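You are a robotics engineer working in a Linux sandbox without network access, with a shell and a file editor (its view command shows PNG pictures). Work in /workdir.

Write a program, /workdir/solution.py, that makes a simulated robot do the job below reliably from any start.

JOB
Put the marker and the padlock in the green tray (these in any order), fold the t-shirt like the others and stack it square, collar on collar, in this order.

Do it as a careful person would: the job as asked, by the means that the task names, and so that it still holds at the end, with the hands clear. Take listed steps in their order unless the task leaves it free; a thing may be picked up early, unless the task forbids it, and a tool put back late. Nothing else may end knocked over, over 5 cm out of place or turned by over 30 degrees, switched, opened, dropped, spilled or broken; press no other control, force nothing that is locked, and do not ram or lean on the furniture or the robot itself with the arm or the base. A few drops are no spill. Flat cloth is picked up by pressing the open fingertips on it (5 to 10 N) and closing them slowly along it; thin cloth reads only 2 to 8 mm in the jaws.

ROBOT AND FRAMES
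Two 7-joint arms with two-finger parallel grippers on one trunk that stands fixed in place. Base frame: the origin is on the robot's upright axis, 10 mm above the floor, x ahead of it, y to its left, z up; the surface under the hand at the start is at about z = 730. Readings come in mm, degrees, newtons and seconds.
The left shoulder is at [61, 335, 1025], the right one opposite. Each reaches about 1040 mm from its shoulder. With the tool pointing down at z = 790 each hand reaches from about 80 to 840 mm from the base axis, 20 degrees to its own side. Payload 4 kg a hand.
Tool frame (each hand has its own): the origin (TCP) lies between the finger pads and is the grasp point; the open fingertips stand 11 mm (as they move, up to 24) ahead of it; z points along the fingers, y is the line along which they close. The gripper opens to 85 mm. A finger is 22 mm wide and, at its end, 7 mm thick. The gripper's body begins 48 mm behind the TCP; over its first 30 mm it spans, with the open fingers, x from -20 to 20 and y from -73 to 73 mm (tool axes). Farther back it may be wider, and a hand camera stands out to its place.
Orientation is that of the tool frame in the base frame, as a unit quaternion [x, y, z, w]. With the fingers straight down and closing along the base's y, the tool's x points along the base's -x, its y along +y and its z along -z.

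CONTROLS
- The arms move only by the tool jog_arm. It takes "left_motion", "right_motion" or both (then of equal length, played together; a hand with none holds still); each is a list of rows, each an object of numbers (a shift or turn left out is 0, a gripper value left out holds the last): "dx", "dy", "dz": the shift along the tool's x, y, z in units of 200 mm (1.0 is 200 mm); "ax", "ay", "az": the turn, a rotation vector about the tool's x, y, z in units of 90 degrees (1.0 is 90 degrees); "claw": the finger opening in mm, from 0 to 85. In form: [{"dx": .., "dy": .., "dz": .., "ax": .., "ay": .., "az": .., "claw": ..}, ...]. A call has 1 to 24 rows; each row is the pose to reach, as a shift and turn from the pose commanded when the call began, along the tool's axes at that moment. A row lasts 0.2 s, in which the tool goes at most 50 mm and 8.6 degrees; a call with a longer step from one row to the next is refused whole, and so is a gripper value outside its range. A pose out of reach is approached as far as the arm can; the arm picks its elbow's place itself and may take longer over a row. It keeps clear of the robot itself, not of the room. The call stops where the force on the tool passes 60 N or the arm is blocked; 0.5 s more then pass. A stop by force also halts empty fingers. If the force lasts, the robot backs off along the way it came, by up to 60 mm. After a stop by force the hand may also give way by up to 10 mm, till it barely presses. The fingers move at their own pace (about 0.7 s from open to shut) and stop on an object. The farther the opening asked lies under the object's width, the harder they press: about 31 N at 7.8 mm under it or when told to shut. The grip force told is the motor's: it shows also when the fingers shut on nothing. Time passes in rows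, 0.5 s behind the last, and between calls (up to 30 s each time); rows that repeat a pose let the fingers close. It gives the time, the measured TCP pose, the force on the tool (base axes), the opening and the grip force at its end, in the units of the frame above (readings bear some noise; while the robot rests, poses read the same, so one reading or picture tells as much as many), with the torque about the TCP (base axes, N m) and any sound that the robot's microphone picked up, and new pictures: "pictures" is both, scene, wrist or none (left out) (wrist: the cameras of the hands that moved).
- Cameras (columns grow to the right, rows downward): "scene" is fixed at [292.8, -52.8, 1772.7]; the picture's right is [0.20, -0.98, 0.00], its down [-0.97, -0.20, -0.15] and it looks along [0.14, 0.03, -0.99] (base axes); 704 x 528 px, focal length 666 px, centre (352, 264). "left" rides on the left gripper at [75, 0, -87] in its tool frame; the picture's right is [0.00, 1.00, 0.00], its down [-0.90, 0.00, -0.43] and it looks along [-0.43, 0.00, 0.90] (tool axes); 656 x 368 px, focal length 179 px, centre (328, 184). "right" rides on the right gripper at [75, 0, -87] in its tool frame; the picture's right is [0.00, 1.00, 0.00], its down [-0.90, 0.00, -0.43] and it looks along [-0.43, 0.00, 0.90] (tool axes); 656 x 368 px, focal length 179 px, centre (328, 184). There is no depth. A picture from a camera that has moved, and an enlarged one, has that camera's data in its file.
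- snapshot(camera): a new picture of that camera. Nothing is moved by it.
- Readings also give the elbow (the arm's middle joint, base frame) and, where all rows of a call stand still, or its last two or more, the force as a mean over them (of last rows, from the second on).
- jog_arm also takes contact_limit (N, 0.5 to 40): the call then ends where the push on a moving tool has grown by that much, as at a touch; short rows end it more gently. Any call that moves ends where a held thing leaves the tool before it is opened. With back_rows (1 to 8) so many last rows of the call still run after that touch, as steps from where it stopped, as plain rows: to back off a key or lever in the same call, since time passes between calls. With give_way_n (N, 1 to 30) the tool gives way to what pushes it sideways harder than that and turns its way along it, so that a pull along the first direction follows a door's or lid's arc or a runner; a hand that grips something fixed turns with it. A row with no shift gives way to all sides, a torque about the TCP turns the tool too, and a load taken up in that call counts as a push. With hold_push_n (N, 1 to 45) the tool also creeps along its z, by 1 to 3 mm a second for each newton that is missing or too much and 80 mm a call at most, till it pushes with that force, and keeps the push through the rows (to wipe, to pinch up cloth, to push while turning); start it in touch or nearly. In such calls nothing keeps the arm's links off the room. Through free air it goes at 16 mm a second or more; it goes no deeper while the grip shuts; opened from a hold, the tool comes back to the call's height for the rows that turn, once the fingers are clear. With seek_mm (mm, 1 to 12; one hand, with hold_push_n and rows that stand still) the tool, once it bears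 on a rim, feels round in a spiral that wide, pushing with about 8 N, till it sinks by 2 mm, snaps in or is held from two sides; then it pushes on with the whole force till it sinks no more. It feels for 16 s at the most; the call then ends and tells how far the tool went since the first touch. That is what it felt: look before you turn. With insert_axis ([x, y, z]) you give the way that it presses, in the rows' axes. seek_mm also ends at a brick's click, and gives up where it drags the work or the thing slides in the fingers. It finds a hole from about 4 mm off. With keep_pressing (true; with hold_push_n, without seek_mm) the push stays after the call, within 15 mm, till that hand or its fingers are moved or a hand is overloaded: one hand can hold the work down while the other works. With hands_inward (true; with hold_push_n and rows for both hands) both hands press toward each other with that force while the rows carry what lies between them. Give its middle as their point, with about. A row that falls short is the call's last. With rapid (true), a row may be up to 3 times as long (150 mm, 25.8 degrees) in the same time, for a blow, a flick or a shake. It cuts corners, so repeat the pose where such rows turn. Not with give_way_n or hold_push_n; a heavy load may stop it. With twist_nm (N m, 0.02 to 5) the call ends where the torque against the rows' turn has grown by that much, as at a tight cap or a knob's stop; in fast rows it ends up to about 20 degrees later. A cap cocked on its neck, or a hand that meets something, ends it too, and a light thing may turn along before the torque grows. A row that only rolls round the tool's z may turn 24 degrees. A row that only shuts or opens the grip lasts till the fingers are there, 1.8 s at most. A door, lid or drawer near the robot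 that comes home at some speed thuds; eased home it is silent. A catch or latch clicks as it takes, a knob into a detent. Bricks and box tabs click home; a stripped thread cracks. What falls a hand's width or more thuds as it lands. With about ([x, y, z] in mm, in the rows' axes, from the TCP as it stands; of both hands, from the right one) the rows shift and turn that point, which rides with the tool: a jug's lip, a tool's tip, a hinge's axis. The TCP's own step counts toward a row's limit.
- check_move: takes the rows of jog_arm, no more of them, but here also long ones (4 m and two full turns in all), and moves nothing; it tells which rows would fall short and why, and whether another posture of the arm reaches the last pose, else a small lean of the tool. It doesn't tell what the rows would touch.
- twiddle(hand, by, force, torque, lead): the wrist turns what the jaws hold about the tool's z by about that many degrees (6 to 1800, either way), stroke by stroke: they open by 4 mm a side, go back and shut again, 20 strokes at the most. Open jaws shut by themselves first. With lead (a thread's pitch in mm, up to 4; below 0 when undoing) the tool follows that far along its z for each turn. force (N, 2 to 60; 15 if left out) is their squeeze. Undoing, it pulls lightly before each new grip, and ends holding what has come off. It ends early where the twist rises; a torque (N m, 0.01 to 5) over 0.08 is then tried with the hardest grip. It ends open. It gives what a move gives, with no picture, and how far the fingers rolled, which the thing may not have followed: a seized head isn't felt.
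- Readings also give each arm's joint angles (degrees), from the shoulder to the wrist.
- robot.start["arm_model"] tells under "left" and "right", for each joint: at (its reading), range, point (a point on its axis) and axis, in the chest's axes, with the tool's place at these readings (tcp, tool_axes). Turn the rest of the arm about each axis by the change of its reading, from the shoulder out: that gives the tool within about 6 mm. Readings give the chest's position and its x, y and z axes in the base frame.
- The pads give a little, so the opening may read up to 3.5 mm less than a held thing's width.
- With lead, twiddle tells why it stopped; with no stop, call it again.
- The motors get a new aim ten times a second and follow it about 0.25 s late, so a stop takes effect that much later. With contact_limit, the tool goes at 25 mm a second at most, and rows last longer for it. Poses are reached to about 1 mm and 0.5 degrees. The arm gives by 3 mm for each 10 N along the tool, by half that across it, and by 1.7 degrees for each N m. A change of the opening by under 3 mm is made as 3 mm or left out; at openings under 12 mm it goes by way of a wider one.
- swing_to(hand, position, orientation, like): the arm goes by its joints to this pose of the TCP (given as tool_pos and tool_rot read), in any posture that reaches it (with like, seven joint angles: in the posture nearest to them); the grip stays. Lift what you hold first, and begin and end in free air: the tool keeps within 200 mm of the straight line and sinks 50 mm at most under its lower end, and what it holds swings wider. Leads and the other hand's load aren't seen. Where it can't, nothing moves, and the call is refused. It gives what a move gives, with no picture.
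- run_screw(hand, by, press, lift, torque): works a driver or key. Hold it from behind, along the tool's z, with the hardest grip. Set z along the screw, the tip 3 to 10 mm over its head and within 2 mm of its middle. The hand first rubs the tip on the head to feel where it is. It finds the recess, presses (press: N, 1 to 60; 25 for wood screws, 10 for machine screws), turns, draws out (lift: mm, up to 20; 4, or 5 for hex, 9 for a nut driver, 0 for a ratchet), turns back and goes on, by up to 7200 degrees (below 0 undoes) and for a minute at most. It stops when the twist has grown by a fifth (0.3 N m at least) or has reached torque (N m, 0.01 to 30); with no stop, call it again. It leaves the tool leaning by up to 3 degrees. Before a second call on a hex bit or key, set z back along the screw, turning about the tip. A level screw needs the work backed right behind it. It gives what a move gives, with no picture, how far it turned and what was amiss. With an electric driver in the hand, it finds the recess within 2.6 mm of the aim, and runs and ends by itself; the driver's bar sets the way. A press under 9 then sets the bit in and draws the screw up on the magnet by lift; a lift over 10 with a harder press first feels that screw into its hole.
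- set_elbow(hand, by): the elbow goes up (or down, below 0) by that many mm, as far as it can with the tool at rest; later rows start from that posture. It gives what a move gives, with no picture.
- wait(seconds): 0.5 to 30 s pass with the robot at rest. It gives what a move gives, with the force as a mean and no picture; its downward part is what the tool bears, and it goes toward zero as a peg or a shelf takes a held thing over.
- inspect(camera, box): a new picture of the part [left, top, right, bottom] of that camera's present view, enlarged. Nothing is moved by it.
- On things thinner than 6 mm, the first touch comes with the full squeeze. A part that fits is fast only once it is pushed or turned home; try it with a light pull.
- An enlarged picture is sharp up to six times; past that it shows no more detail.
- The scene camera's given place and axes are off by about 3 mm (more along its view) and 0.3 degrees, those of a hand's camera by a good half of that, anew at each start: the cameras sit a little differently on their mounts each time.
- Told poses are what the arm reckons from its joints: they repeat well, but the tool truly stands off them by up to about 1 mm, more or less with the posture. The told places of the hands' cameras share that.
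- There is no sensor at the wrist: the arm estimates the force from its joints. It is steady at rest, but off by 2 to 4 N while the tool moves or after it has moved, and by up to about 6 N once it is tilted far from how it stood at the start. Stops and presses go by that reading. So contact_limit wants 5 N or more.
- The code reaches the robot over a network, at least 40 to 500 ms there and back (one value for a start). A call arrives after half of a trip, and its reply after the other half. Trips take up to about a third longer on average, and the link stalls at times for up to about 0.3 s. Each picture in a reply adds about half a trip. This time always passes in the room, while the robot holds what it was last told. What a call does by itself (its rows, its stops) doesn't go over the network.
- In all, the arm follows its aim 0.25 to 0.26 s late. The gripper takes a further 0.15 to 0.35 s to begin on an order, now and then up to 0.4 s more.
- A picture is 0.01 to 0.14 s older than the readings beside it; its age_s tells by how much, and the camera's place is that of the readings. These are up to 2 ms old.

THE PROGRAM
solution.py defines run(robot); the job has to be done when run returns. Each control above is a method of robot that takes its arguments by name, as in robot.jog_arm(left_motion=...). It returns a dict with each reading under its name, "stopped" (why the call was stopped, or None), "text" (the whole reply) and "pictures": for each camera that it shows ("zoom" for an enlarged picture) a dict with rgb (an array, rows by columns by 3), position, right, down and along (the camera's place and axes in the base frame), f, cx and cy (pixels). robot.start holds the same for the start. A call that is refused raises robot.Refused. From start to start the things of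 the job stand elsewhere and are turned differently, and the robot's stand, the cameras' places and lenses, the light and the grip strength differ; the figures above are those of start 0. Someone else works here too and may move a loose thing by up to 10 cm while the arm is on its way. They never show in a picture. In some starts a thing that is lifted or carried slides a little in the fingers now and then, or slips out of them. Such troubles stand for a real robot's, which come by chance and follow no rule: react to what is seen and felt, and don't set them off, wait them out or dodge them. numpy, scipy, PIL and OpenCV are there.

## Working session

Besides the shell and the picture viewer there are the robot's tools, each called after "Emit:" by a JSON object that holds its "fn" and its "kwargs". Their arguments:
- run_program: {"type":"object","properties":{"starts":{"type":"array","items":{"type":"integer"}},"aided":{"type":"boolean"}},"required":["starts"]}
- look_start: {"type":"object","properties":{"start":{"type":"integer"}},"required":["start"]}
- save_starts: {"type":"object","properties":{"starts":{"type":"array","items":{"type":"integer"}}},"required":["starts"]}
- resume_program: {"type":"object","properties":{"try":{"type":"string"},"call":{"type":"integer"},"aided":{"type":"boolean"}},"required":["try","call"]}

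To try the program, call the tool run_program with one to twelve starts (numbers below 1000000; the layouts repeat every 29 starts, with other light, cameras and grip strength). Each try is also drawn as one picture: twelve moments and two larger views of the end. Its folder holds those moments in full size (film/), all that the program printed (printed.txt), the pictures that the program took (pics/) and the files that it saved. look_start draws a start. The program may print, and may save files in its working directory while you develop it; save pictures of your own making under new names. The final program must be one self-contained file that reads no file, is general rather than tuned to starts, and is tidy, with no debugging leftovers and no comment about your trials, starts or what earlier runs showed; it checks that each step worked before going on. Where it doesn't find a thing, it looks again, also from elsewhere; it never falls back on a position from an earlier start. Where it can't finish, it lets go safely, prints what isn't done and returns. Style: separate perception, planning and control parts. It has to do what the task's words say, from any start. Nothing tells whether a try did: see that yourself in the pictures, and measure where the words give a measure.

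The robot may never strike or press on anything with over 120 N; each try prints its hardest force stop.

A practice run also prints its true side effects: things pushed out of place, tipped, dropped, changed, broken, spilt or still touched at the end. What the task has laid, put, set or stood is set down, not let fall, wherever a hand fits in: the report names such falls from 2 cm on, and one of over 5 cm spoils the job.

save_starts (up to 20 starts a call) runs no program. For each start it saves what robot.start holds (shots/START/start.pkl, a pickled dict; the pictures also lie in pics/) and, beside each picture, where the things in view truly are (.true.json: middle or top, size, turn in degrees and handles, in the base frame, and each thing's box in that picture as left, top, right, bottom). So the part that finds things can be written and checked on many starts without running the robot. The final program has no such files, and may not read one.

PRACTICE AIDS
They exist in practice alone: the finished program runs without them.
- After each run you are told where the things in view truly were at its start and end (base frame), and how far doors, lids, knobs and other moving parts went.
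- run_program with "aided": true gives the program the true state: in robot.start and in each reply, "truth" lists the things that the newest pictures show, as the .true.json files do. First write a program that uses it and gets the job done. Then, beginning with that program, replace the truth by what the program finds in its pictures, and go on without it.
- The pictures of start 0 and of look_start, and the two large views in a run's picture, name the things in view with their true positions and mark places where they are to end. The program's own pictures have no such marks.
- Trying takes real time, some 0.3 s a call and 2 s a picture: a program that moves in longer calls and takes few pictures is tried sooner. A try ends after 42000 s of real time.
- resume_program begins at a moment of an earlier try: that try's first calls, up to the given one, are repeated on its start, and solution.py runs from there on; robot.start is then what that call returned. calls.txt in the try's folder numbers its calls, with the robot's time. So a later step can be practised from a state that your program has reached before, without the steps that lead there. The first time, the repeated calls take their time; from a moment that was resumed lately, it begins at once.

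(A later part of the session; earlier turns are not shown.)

View /workdir/out/o.png

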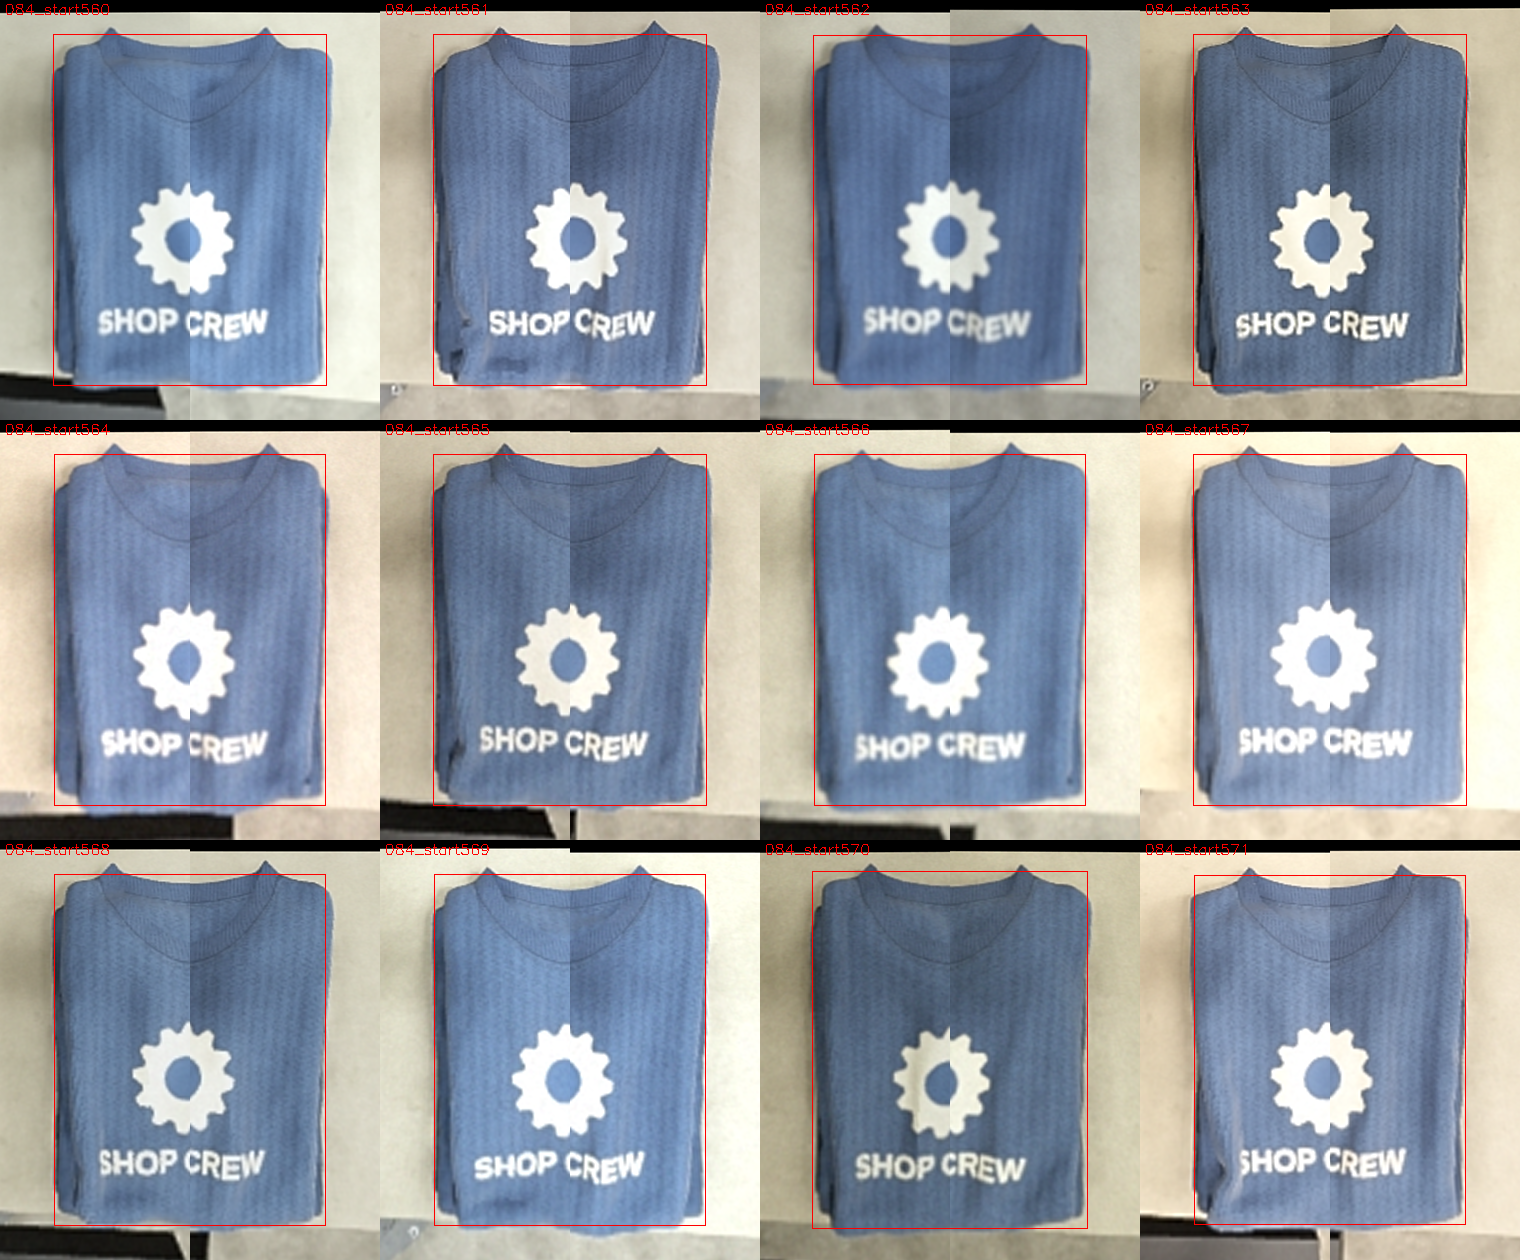

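View /workdir/runs/084_start564/film.png

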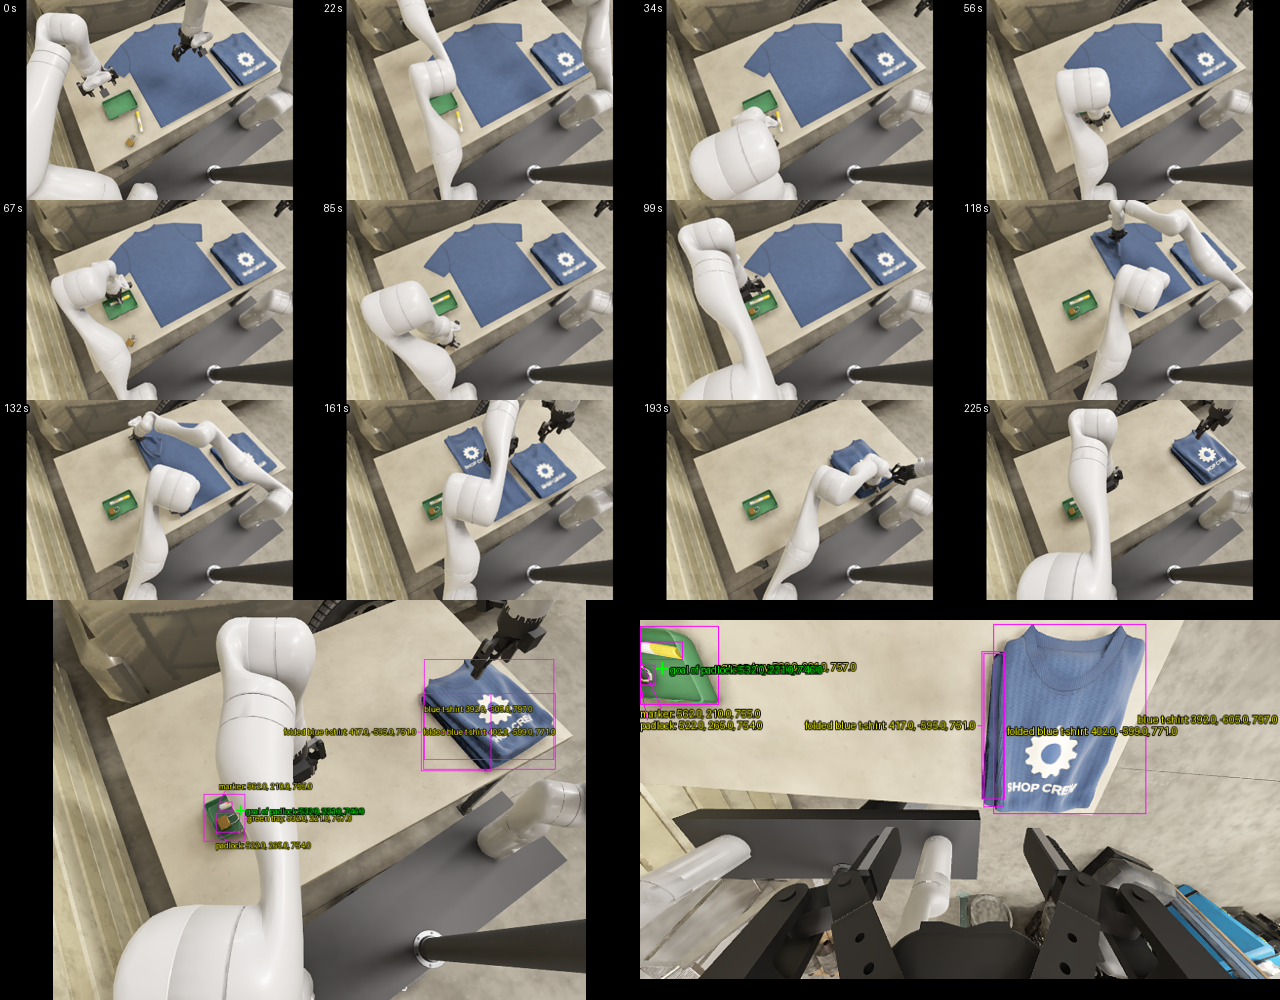

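Emit:
{"fn": "run_program", "kwargs": {"starts": [572,573,574,575,576,578,579,580,581,582,583,584]}}

```text
start 572: the program ran to its end; ended at 213 s after 97 calls; force stops 0; side effects: none; picture: runs/085_start572/film.png
truly, at the start (base frame, mm): marker middle [278.0, 177.0, 755.0], turned 9.0 degrees; finds top [469.0, 234.0, 750.0], turned -91.0 degrees; padlock middle [280.0, 377.0, 754.0], turned 170.0 degrees; blue t-shirt middle [594.0, -159.0, 748.0], its own corners (two of the hem, then the upper outer ends) [[221.0, -399.0, 747.0], [233.0, 98.0, 747.0], [785.0, 199.0, 747.0], [768.0, -525.0, 747.0]], the middle of its top edge [907.0, -167.0, 747.0], 100% lying open; green tray middle [469.0, 234.0, 761.0], turned -91.0 degrees
truly, at the end (base frame, mm): marker middle [444.0, 221.0, 759.0], turned -91.0 degrees; finds top [469.0, 234.0, 750.0], turned -91.0 degrees; padlock middle [484.0, 275.0, 758.0], turned 179.0 degrees; blue t-shirt middle [373.0, -582.0, 799.0], its own corners (two of the hem, then the upper outer ends) [[517.0, -551.0, 789.0], [539.0, -646.0, 790.0], [441.0, -527.0, 809.0], [457.0, -619.0, 800.0]], the middle of its top edge [546.0, -585.0, 787.0], 26% lying open; folded blue t-shirt middle [379.0, -587.0, 775.0], turned -89.0 degrees; green tray middle [469.0, 234.0, 761.0], turned -91.0 degrees; folded blue t-shirt middle [394.0, -588.0, 755.0], turned -91.0 degrees

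start 573: the program ran to its end; ended at 248 s after 97 calls; force stops 0; side effects: none; picture: runs/085_start573/film.png
truly, at the start (base frame, mm): marker middle [377.0, 92.0, 751.0], turned 17.0 degrees; finds top [552.0, 132.0, 746.0], turned -94.0 degrees; padlock middle [407.0, 262.0, 750.0], turned 20.0 degrees; blue t-shirt middle [658.0, -267.0, 744.0], its own corners (two of the hem, then the upper outer ends) [[273.0, -488.0, 744.0], [310.0, 8.0, 744.0], [866.0, 80.0, 743.0], [813.0, -642.0, 743.0]], the middle of its top edge [970.0, -290.0, 744.0], 100% lying open; green tray middle [552.0, 132.0, 757.0], turned -94.0 degrees
truly, at the end (base frame, mm): marker middle [526.0, 124.0, 756.0], turned -94.0 degrees; finds top [552.0, 132.0, 746.0], turned -94.0 degrees; padlock middle [569.0, 172.0, 754.0], turned -5.0 degrees; blue t-shirt middle [416.0, -687.0, 796.0], its own corners (two of the hem, then the upper outer ends) [[579.0, -635.0, 784.0], [578.0, -733.0, 790.0], [482.0, -633.0, 809.0], [490.0, -715.0, 792.0]], the middle of its top edge [592.0, -701.0, 783.0], 26% lying open; green tray middle [552.0, 132.0, 757.0], turned -94.0 degrees; folded blue t-shirt middle [425.0, -689.0, 771.0], turned -92.0 degrees

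start 574: the program ran to its end; ended at 204 s after 97 calls; force stops 0; side effects: none; picture: runs/085_start574/film.png
truly, at the start (base frame, mm): marker middle [306.0, 391.0, 755.0], turned 48.0 degrees; finds top [519.0, 281.0, 750.0], turned -86.0 degrees; padlock middle [400.0, 233.0, 754.0], turned -106.0 degrees; blue t-shirt middle [679.0, -99.0, 748.0], its own corners (two of the hem, then the upper outer ends) [[328.0, -371.0, 747.0], [296.0, 125.0, 747.0], [838.0, 274.0, 747.0], [884.0, -449.0, 747.0]], the middle of its top edge [991.0, -79.0, 747.0], 100% lying open; green tray middle [519.0, 281.0, 761.0], turned -86.0 degrees
truly, at the end (base frame, mm): marker middle [491.0, 291.0, 760.0], turned 93.0 degrees; finds top [519.0, 281.0, 750.0], turned -86.0 degrees; padlock middle [534.0, 239.0, 758.0], turned -176.0 degrees; blue t-shirt middle [502.0, -548.0, 799.0], its own corners (two of the hem, then the upper outer ends) [[640.0, -476.0, 800.0], [674.0, -598.0, 791.0], [566.0, -492.0, 801.0], [590.0, -607.0, 796.0]], the middle of its top edge [668.0, -516.0, 787.0], 26% lying open; folded blue t-shirt middle [511.0, -546.0, 775.0], turned -82.0 degrees; folded blue t-shirt middle [525.0, -541.0, 755.0], turned -84.0 degrees; green tray middle [519.0, 281.0, 761.0], turned -86.0 degrees

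start 575: the program ran to its end; ended at 215 s after 97 calls; force stops 0; side effects: none; picture: runs/085_start575/film.png
truly, at the start (base frame, mm): marker middle [443.0, 327.0, 741.0], turned -138.0 degrees; finds top [562.0, 257.0, 735.0], turned -95.0 degrees; padlock middle [343.0, 341.0, 739.0], turned -38.0 degrees; blue t-shirt middle [661.0, -144.0, 734.0], its own corners (two of the hem, then the upper outer ends) [[273.0, -358.0, 733.0], [318.0, 137.0, 733.0], [876.0, 200.0, 733.0], [810.0, -521.0, 733.0]], the middle of its top edge [973.0, -172.0, 733.0], 100% lying open; green tray middle [562.0, 257.0, 746.0], turned -95.0 degrees
truly, at the end (base frame, mm): marker middle [538.0, 270.0, 745.0], turned -95.0 degrees; finds top [562.0, 257.0, 735.0], turned -95.0 degrees; padlock middle [572.0, 217.0, 743.0], turned -5.0 degrees; blue t-shirt middle [413.0, -561.0, 785.0], its own corners (two of the hem, then the upper outer ends) [[563.0, -533.0, 774.0], [573.0, -623.0, 775.0], [498.0, -521.0, 795.0], [485.0, -568.0, 786.0]], the middle of its top edge [588.0, -570.0, 772.0], 26% lying open; folded blue t-shirt middle [422.0, -561.0, 761.0], turned -92.0 degrees; folded blue t-shirt middle [437.0, -559.0, 741.0], turned -94.0 degrees; green tray middle [562.0, 257.0, 746.0], turned -95.0 degrees

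start 576: the program ran to its end; ended at 218 s after 97 calls; force stops 0; side effects: none; picture: runs/085_start576/film.png
truly, at the start (base frame, mm): marker middle [520.0, 277.0, 741.0], turned 140.0 degrees; finds top [624.0, 110.0, 735.0], turned -95.0 degrees; padlock middle [477.0, 64.0, 739.0], turned -129.0 degrees; blue t-shirt middle [722.0, -291.0, 733.0], its own corners (two of the hem, then the upper outer ends) [[333.0, -504.0, 733.0], [380.0, -9.0, 733.0], [937.0, 52.0, 733.0], [869.0, -669.0, 732.0]], the middle of its top edge [1034.0, -321.0, 733.0], 100% lying open; green tray middle [624.0, 110.0, 746.0], turned -95.0 degrees
truly, at the end (base frame, mm): marker middle [601.0, 124.0, 745.0], turned 84.0 degrees; finds top [624.0, 110.0, 735.0], turned -95.0 degrees; padlock middle [634.0, 65.0, 743.0], turned 174.0 degrees; blue t-shirt middle [473.0, -709.0, 784.0], its own corners (two of the hem, then the upper outer ends) [[606.0, -680.0, 778.0], [633.0, -782.0, 777.0], [565.0, -705.0, 788.0], [542.0, -707.0, 779.0]], the middle of its top edge [652.0, -721.0, 772.0], 27% lying open; green tray middle [624.0, 110.0, 746.0], turned -95.0 degrees

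start 578: the program ran to its end; ended at 208 s after 97 calls; force stops 0; side effects: none; picture: runs/085_start578/film.png
truly, at the start (base frame, mm): marker middle [333.0, 241.0, 745.0], turned -25.0 degrees; finds top [502.0, 266.0, 739.0], turned -93.0 degrees; padlock middle [332.0, 390.0, 743.0], turned 74.0 degrees; blue t-shirt middle [614.0, -132.0, 737.0], its own corners (two of the hem, then the upper outer ends) [[233.0, -359.0, 737.0], [262.0, 138.0, 737.0], [817.0, 219.0, 737.0], [775.0, -504.0, 736.0]], the middle of its top edge [926.0, -150.0, 737.0], 100% lying open; green tray middle [502.0, 266.0, 750.0], turned -93.0 degrees
truly, at the end (base frame, mm): marker middle [460.0, 258.0, 749.0], turned -93.0 degrees; finds top [502.0, 266.0, 739.0], turned -93.0 degrees; padlock middle [521.0, 306.0, 747.0], turned -4.0 degrees; blue t-shirt middle [375.0, -559.0, 789.0], its own corners (two of the hem, then the upper outer ends) [[495.0, -547.0, 777.0], [546.0, -633.0, 779.0], [438.0, -511.0, 800.0], [460.0, -580.0, 783.0]], the middle of its top edge [548.0, -546.0, 776.0], 26% lying open; folded blue t-shirt middle [387.0, -560.0, 764.0], turned -90.0 degrees; folded blue t-shirt middle [402.0, -558.0, 744.0], turned -92.0 degrees; green tray middle [502.0, 266.0, 750.0], turned -93.0 degrees

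start 579: the program ran to its end; ended at 212 s after 97 calls; force stops 0; side effects: none; picture: runs/085_start579/film.png
truly, at the start (base frame, mm): marker middle [400.0, 103.0, 742.0], turned -12.0 degrees; finds top [564.0, 202.0, 737.0], turned -93.0 degrees; padlock middle [444.0, 210.0, 741.0], turned -18.0 degrees; blue t-shirt middle [680.0, -194.0, 735.0], its own corners (two of the hem, then the upper outer ends) [[300.0, -424.0, 735.0], [325.0, 73.0, 735.0], [880.0, 158.0, 734.0], [843.0, -565.0, 734.0]], the middle of its top edge [992.0, -210.0, 734.0], 100% lying open; green tray middle [564.0, 202.0, 748.0], turned -93.0 degrees
truly, at the end (base frame, mm): marker middle [525.0, 193.0, 747.0], turned -93.0 degrees; finds top [564.0, 202.0, 737.0], turned -93.0 degrees; padlock middle [580.0, 245.0, 745.0], turned -3.0 degrees; blue t-shirt middle [446.0, -654.0, 787.0], its own corners (two of the hem, then the upper outer ends) [[557.0, -616.0, 781.0], [598.0, -678.0, 778.0], [543.0, -670.0, 801.0], [536.0, -642.0, 791.0]], the middle of its top edge [622.0, -651.0, 774.0], 27% lying open; green tray middle [564.0, 202.0, 748.0], turned -93.0 degrees; folded blue t-shirt middle [455.0, -653.0, 762.0], turned -88.0 degrees

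start 580: the program ran to its end; ended at 246 s after 97 calls; force stops 0; side effects: none; picture: runs/085_start580/film.png
truly, at the start (base frame, mm): marker middle [413.0, 58.0, 746.0], turned -25.0 degrees; finds top [553.0, 100.0, 741.0], turned -91.0 degrees; padlock middle [413.0, 250.0, 745.0], turned -57.0 degrees; blue t-shirt middle [683.0, -291.0, 739.0], its own corners (two of the hem, then the upper outer ends) [[313.0, -536.0, 738.0], [319.0, -39.0, 738.0], [870.0, 68.0, 738.0], [861.0, -656.0, 738.0]], the middle of its top edge [997.0, -295.0, 738.0], 100% lying open; green tray middle [553.0, 100.0, 752.0], turned -91.0 degrees
truly, at the end (base frame, mm): marker middle [524.0, 88.0, 751.0], turned -90.0 degrees; finds top [551.0, 100.0, 741.0], turned -91.0 degrees; padlock middle [562.0, 137.0, 749.0], turned 179.0 degrees; blue t-shirt middle [466.0, -741.0, 791.0], its own corners (two of the hem, then the upper outer ends) [[623.0, -661.0, 778.0], [630.0, -823.0, 781.0], [530.0, -690.0, 808.0], [544.0, -758.0, 781.0]], the middle of its top edge [640.0, -734.0, 778.0], 26% lying open; green tray middle [551.0, 100.0, 752.0], turned -91.0 degrees

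start 581: the program ran to its end; ended at 241 s after 97 calls; force stops 0; side effects: none; picture: runs/085_start581/film.png
truly, at the start (base frame, mm): marker middle [473.0, 297.0, 756.0], turned -158.0 degrees; finds top [528.0, 100.0, 751.0], turned -93.0 degrees; padlock middle [325.0, 147.0, 755.0], turned -35.0 degrees; blue t-shirt middle [643.0, -297.0, 749.0], its own corners (two of the hem, then the upper outer ends) [[264.0, -526.0, 749.0], [289.0, -30.0, 749.0], [843.0, 56.0, 748.0], [807.0, -667.0, 748.0]], the middle of its top edge [956.0, -312.0, 749.0], 100% lying open; green tray middle [528.0, 100.0, 762.0], turned -93.0 degrees
truly, at the end (base frame, mm): marker middle [505.0, 114.0, 760.0], turned 87.0 degrees; finds top [528.0, 100.0, 751.0], turned -93.0 degrees; padlock middle [541.0, 59.0, 759.0], turned -3.0 degrees; blue t-shirt middle [410.0, -720.0, 801.0], its own corners (two of the hem, then the upper outer ends) [[554.0, -691.0, 790.0], [566.0, -772.0, 791.0], [496.0, -702.0, 816.0], [486.0, -711.0, 794.0]], the middle of its top edge [585.0, -726.0, 788.0], 26% lying open; green tray middle [528.0, 100.0, 762.0], turned -93.0 degrees

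start 582: the program ran to its end; ended at 228 s after 97 calls; force stops 0; side effects: none; picture: runs/085_start582/film.png
truly, at the start (base frame, mm): marker middle [364.0, -14.0, 744.0], turned 15.0 degrees; finds top [543.0, 91.0, 739.0], turned -84.0 degrees; padlock middle [404.0, 234.0, 743.0], turned 116.0 degrees; blue t-shirt middle [717.0, -283.0, 737.0], its own corners (two of the hem, then the upper outer ends) [[377.0, -568.0, 736.0], [326.0, -73.0, 736.0], [861.0, 96.0, 736.0], [935.0, -625.0, 736.0]], the middle of its top edge [1028.0, -251.0, 736.0], 100% lying open; green tray middle [543.0, 91.0, 750.0], turned -84.0 degrees
truly, at the end (base frame, mm): marker middle [522.0, 79.0, 748.0], turned -85.0 degrees; finds top [543.0, 91.0, 739.0], turned -84.0 degrees; padlock middle [556.0, 131.0, 747.0], turned 5.0 degrees; blue t-shirt middle [569.0, -733.0, 788.0], its own corners (two of the hem, then the upper outer ends) [[718.0, -669.0, 777.0], [736.0, -748.0, 779.0], [639.0, -684.0, 796.0], [659.0, -731.0, 790.0]], the middle of its top edge [739.0, -707.0, 775.0], 27% lying open; green tray middle [543.0, 91.0, 750.0], turned -84.0 degrees

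start 583: the program ran to its end; ended at 294 s after 116 calls; force stops 0; side effects: none; picture: runs/085_start583/film.png
truly, at the start (base frame, mm): marker middle [382.0, 4.0, 753.0], turned 7.0 degrees; finds top [581.0, 47.0, 747.0], turned -97.0 degrees; padlock middle [512.0, 231.0, 751.0], turned 52.0 degrees; blue t-shirt middle [668.0, -356.0, 745.0], its own corners (two of the hem, then the upper outer ends) [[273.0, -559.0, 745.0], [333.0, -65.0, 745.0], [892.0, -18.0, 745.0], [805.0, -737.0, 744.0]], the middle of its top edge [979.0, -394.0, 745.0], 100% lying open; green tray middle [581.0, 47.0, 758.0], turned -97.0 degrees
truly, at the end (base frame, mm): marker middle [614.0, 31.0, 757.0], turned -97.0 degrees; finds top [581.0, 47.0, 747.0], turned -97.0 degrees; padlock middle [571.0, 88.0, 755.0], turned -7.0 degrees; blue t-shirt middle [408.0, -764.0, 797.0], its own corners (two of the hem, then the upper outer ends) [[518.0, -748.0, 797.0], [551.0, -850.0, 798.0], [495.0, -759.0, 807.0], [478.0, -785.0, 789.0]], the middle of its top edge [584.0, -780.0, 784.0], 27% lying open; green tray middle [581.0, 47.0, 758.0], turned -97.0 degrees
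Trying again: what was held slipped out of the fingers.
Trying again: the jaws read 0.0 mm, which is not the padlock.

start 584: the program ran to its end; ended at 223 s after 97 calls; force stops 0; side effects: none; picture: runs/085_start584/film.png
truly, at the start (base frame, mm): marker middle [391.0, 90.0, 741.0], turned 2.0 degrees; finds top [548.0, 136.0, 736.0], turned -92.0 degrees; padlock middle [430.0, 198.0, 740.0], turned 48.0 degrees; blue t-shirt middle [667.0, -259.0, 734.0], its own corners (two of the hem, then the upper outer ends) [[290.0, -493.0, 733.0], [310.0, 4.0, 733.0], [864.0, 95.0, 733.0], [834.0, -629.0, 733.0]], the middle of its top edge [980.0, -273.0, 733.0], 100% lying open; green tray middle [548.0, 136.0, 747.0], turned -92.0 degrees
truly, at the end (base frame, mm): marker middle [526.0, 129.0, 746.0], turned -92.0 degrees; finds top [548.0, 136.0, 736.0], turned -92.0 degrees; padlock middle [566.0, 176.0, 744.0], turned -2.0 degrees; blue t-shirt middle [441.0, -695.0, 784.0], its own corners (two of the hem, then the upper outer ends) [[594.0, -630.0, 773.0], [607.0, -757.0, 776.0], [512.0, -650.0, 796.0], [522.0, -712.0, 778.0]], the middle of its top edge [618.0, -692.0, 773.0], 27% lying open; green tray middle [548.0, 136.0, 747.0], turned -92.0 degrees
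```

```bash
cd /workdir && python dev/fin4.py 085; cmp solution.py dev/final083.py && echo same; cat runs/085_start583/printed.txt; sed -n 14,60p runs/085_start583/calls.txt | cut -c1-150
```

```text
572 strip w 259 collar  -5 pyaw  2 | over L  5 R  2 far  9 | collar   3 span 149
573 strip w 256 collar  -0 pyaw -2 | over L  0 R  9 far  8 | collar  -7 span 154
574 strip w 256 collar  -0 pyaw  8 | over L  3 R  1 far  8 | collar   9 span 150
575 strip w 264 collar -12 pyaw -2 | over L  3 R  4 far 10 | collar  -2 span 151
576 strip w 272 collar -16 pyaw -2 | over L  5 R  2 far 10 | collar  -7 span 151
578 strip w 254 collar  -5 pyaw -0 | over L  1 R -1 far  8 | collar   3 span 124
579 strip w 270 collar  -7 pyaw  2 | over L  7 R  1 far 13 | collar  -1 span 151
580 strip w 264 collar   3 pyaw  3 | over L  1 R 14 far  7 | collar  -4 span 152
581 strip w 263 collar  -8 pyaw -1 | over L  1 R  8 far  6 | collar  -4 span 151
582 strip w 264 collar   1 pyaw  8 | over L 10 R  2 far 12 | collar   5 span 153
583 strip w 264 collar -12 pyaw -5 | over L  8 R  6 far 10 | collar  -1 span 152
584 strip w 266 collar   2 pyaw  0 | over L  3 R  6 far 14 | collar   1 span 153
same
Trying again: what was held slipped out of the fingers.
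Trying again: the jaws read 0.0 mm, which is not the padlock.
14 34.1 s jog_arm
15 34.5 s snapshot
16 38.0 s jog_arm
17 38.4 s snapshot
18 42.0 s jog_arm
19 42.5 s snapshot
20 45.0 s jog_arm
21 50.4 s jog_arm
22 52.7 s jog_arm
23 54.0 s jog_arm
24 55.4 s jog_arm
25 57.3 s jog_arm
26 60.6 s jog_arm
27 61.0 s snapshot
28 65.1 s jog_arm
29 65.5 s snapshot
30 67.4 s jog_arm
31 72.0 s jog_arm
32 74.1 s jog_arm
33 75.5 s jog_arm
34 79.2 s jog_arm
35 79.6 s snapshot
36 81.5 s jog_arm
37 86.2 s jog_arm
38 88.3 s jog_arm
39 90.4 s jog_arm
40 94.0 s jog_arm
41 94.4 s snapshot
42 98.0 s jog_arm
43 98.4 s snapshot
44 101.0 s jog_arm
45 106.3 s jog_arm
46 109.0 s jog_arm
47 111.0 s jog_arm
48 113.1 s jog_arm
49 115.6 s jog_arm
50 116.0 s snapshot
51 120.2 s jog_arm
52 120.7 s snapshot
53 123.0 s jog_arm
54 128.1 s jog_arm
55 130.9 s jog_arm
56 132.3 s jog_arm
57 135.0 s jog_arm
58 135.4 s snapshot
59 137.1 s jog_arm
60 141.5 s jog_arm
```

View /workdir/out/o.png

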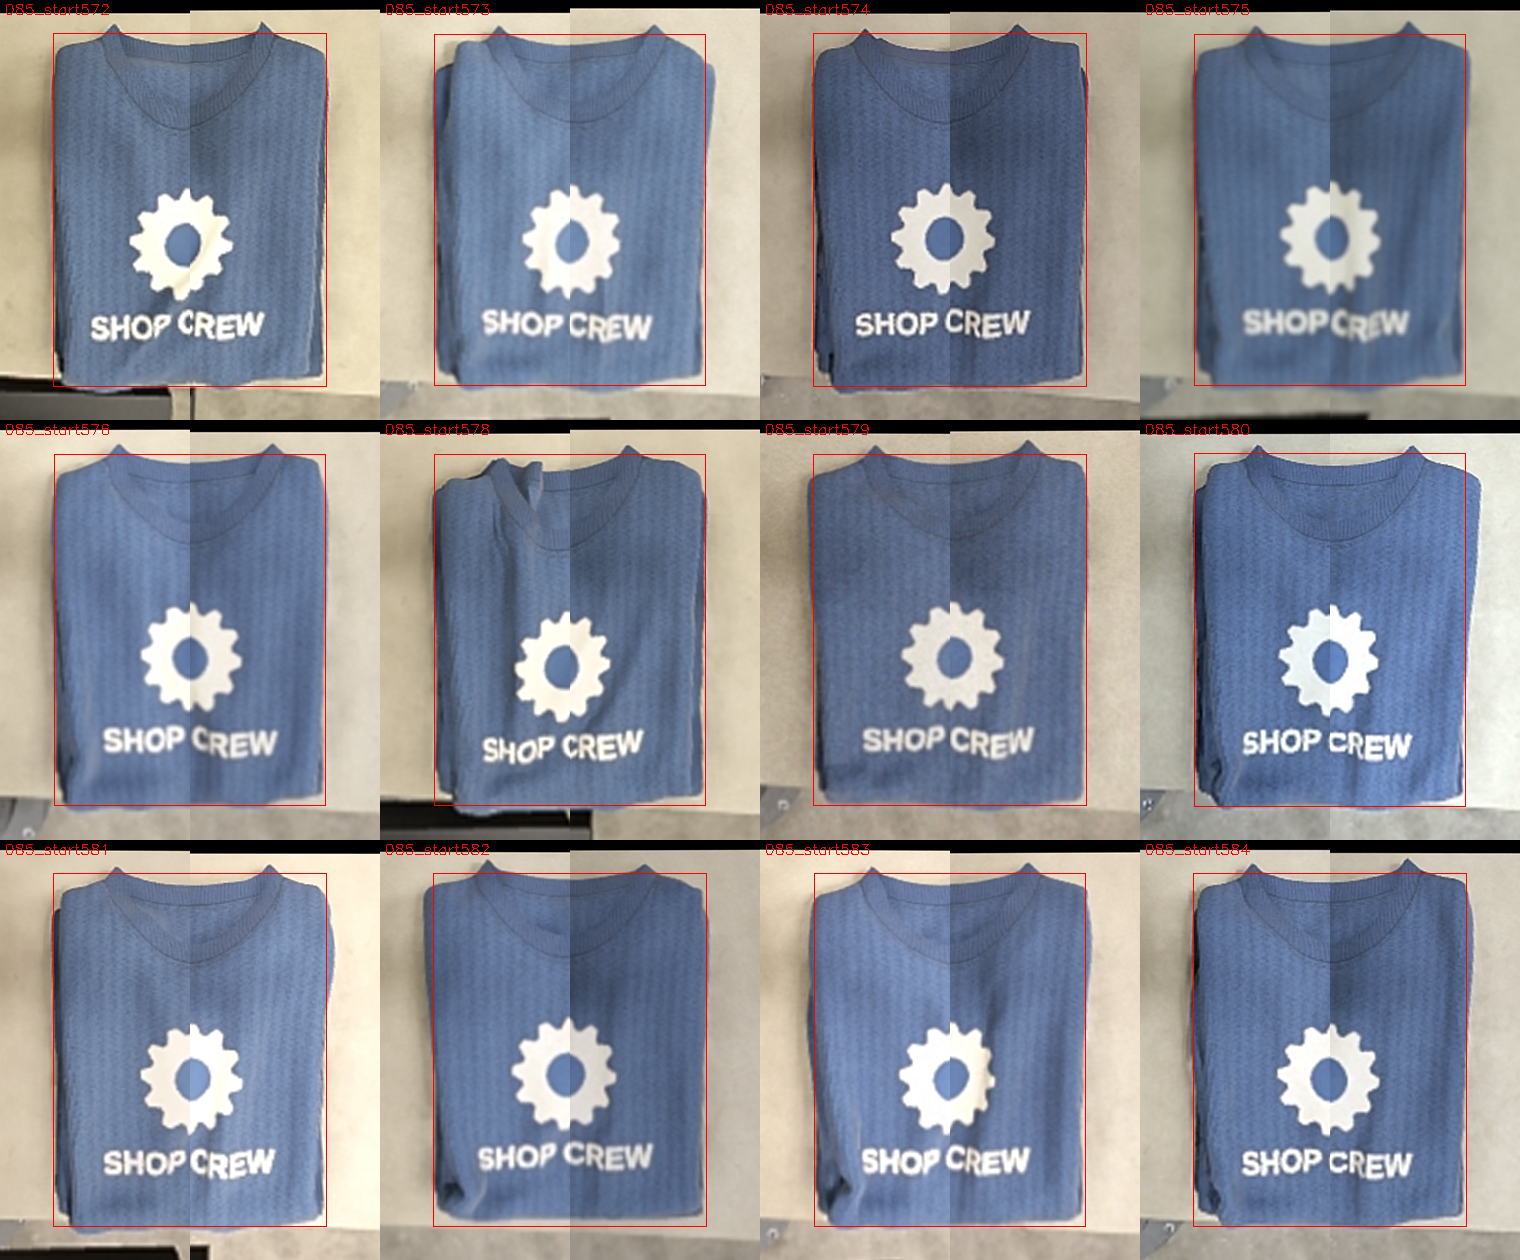

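```bash
cd /workdir && python - <<'E'
import glob,cv2,numpy as np
T=[]
for s in (578,582,583):
    R=sorted(glob.glob(f'runs/085_start{s}/pics/*_right.png'))[-2:]
    f=cv2.imread(f'runs/085_start{s}/film.png')[620:850,930:1250]
    a=cv2.imread(R[0])[0:230,220:540]
    T.append(np.vstack([cv2.resize(x,None,fx=1.6,fy=1.6,interpolation=cv2.INTER_CUBIC) for x in (a,f)]))
cv2.imwrite('out/close085.png',np.hstack(T))
E
grep -n -i "dbg\|debug\|truth\|open(\|log(\"\|say(\|trial\|start [0-9]\|TODO" solution.py; grep -n "print(" solution.py; grep -n "^import\|^from" solution.py; python -m py_compile solution.py && echo compiles; grep -h "Trying\|Not done" runs/08[345]_*/printed.txt
```

```text
1064:                    print(f"Trying again: {trouble}.")
1103:                print(f"Trying again: {trouble}.")
1215:            print(f"Not done: {', '.join(name for name, _ in steps[index:])} ({trouble}).")
1220:        print(f"Not done: leaving the pile square in its place, with the hands clear ({trouble}).")
14:from collections import namedtuple
15:from contextlib import suppress
17:import cv2
18:import numpy as np
19:from scipy.spatial.transform import Rotation
compiles
Trying again: the jaws read 0.0 mm, which is not the padlock.
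Trying again: the jaws read 64.0 mm, which is not the padlock.
Trying again: what was held slipped out of the fingers.
Trying again: the jaws read 0.0 mm, which is not the padlock.
```

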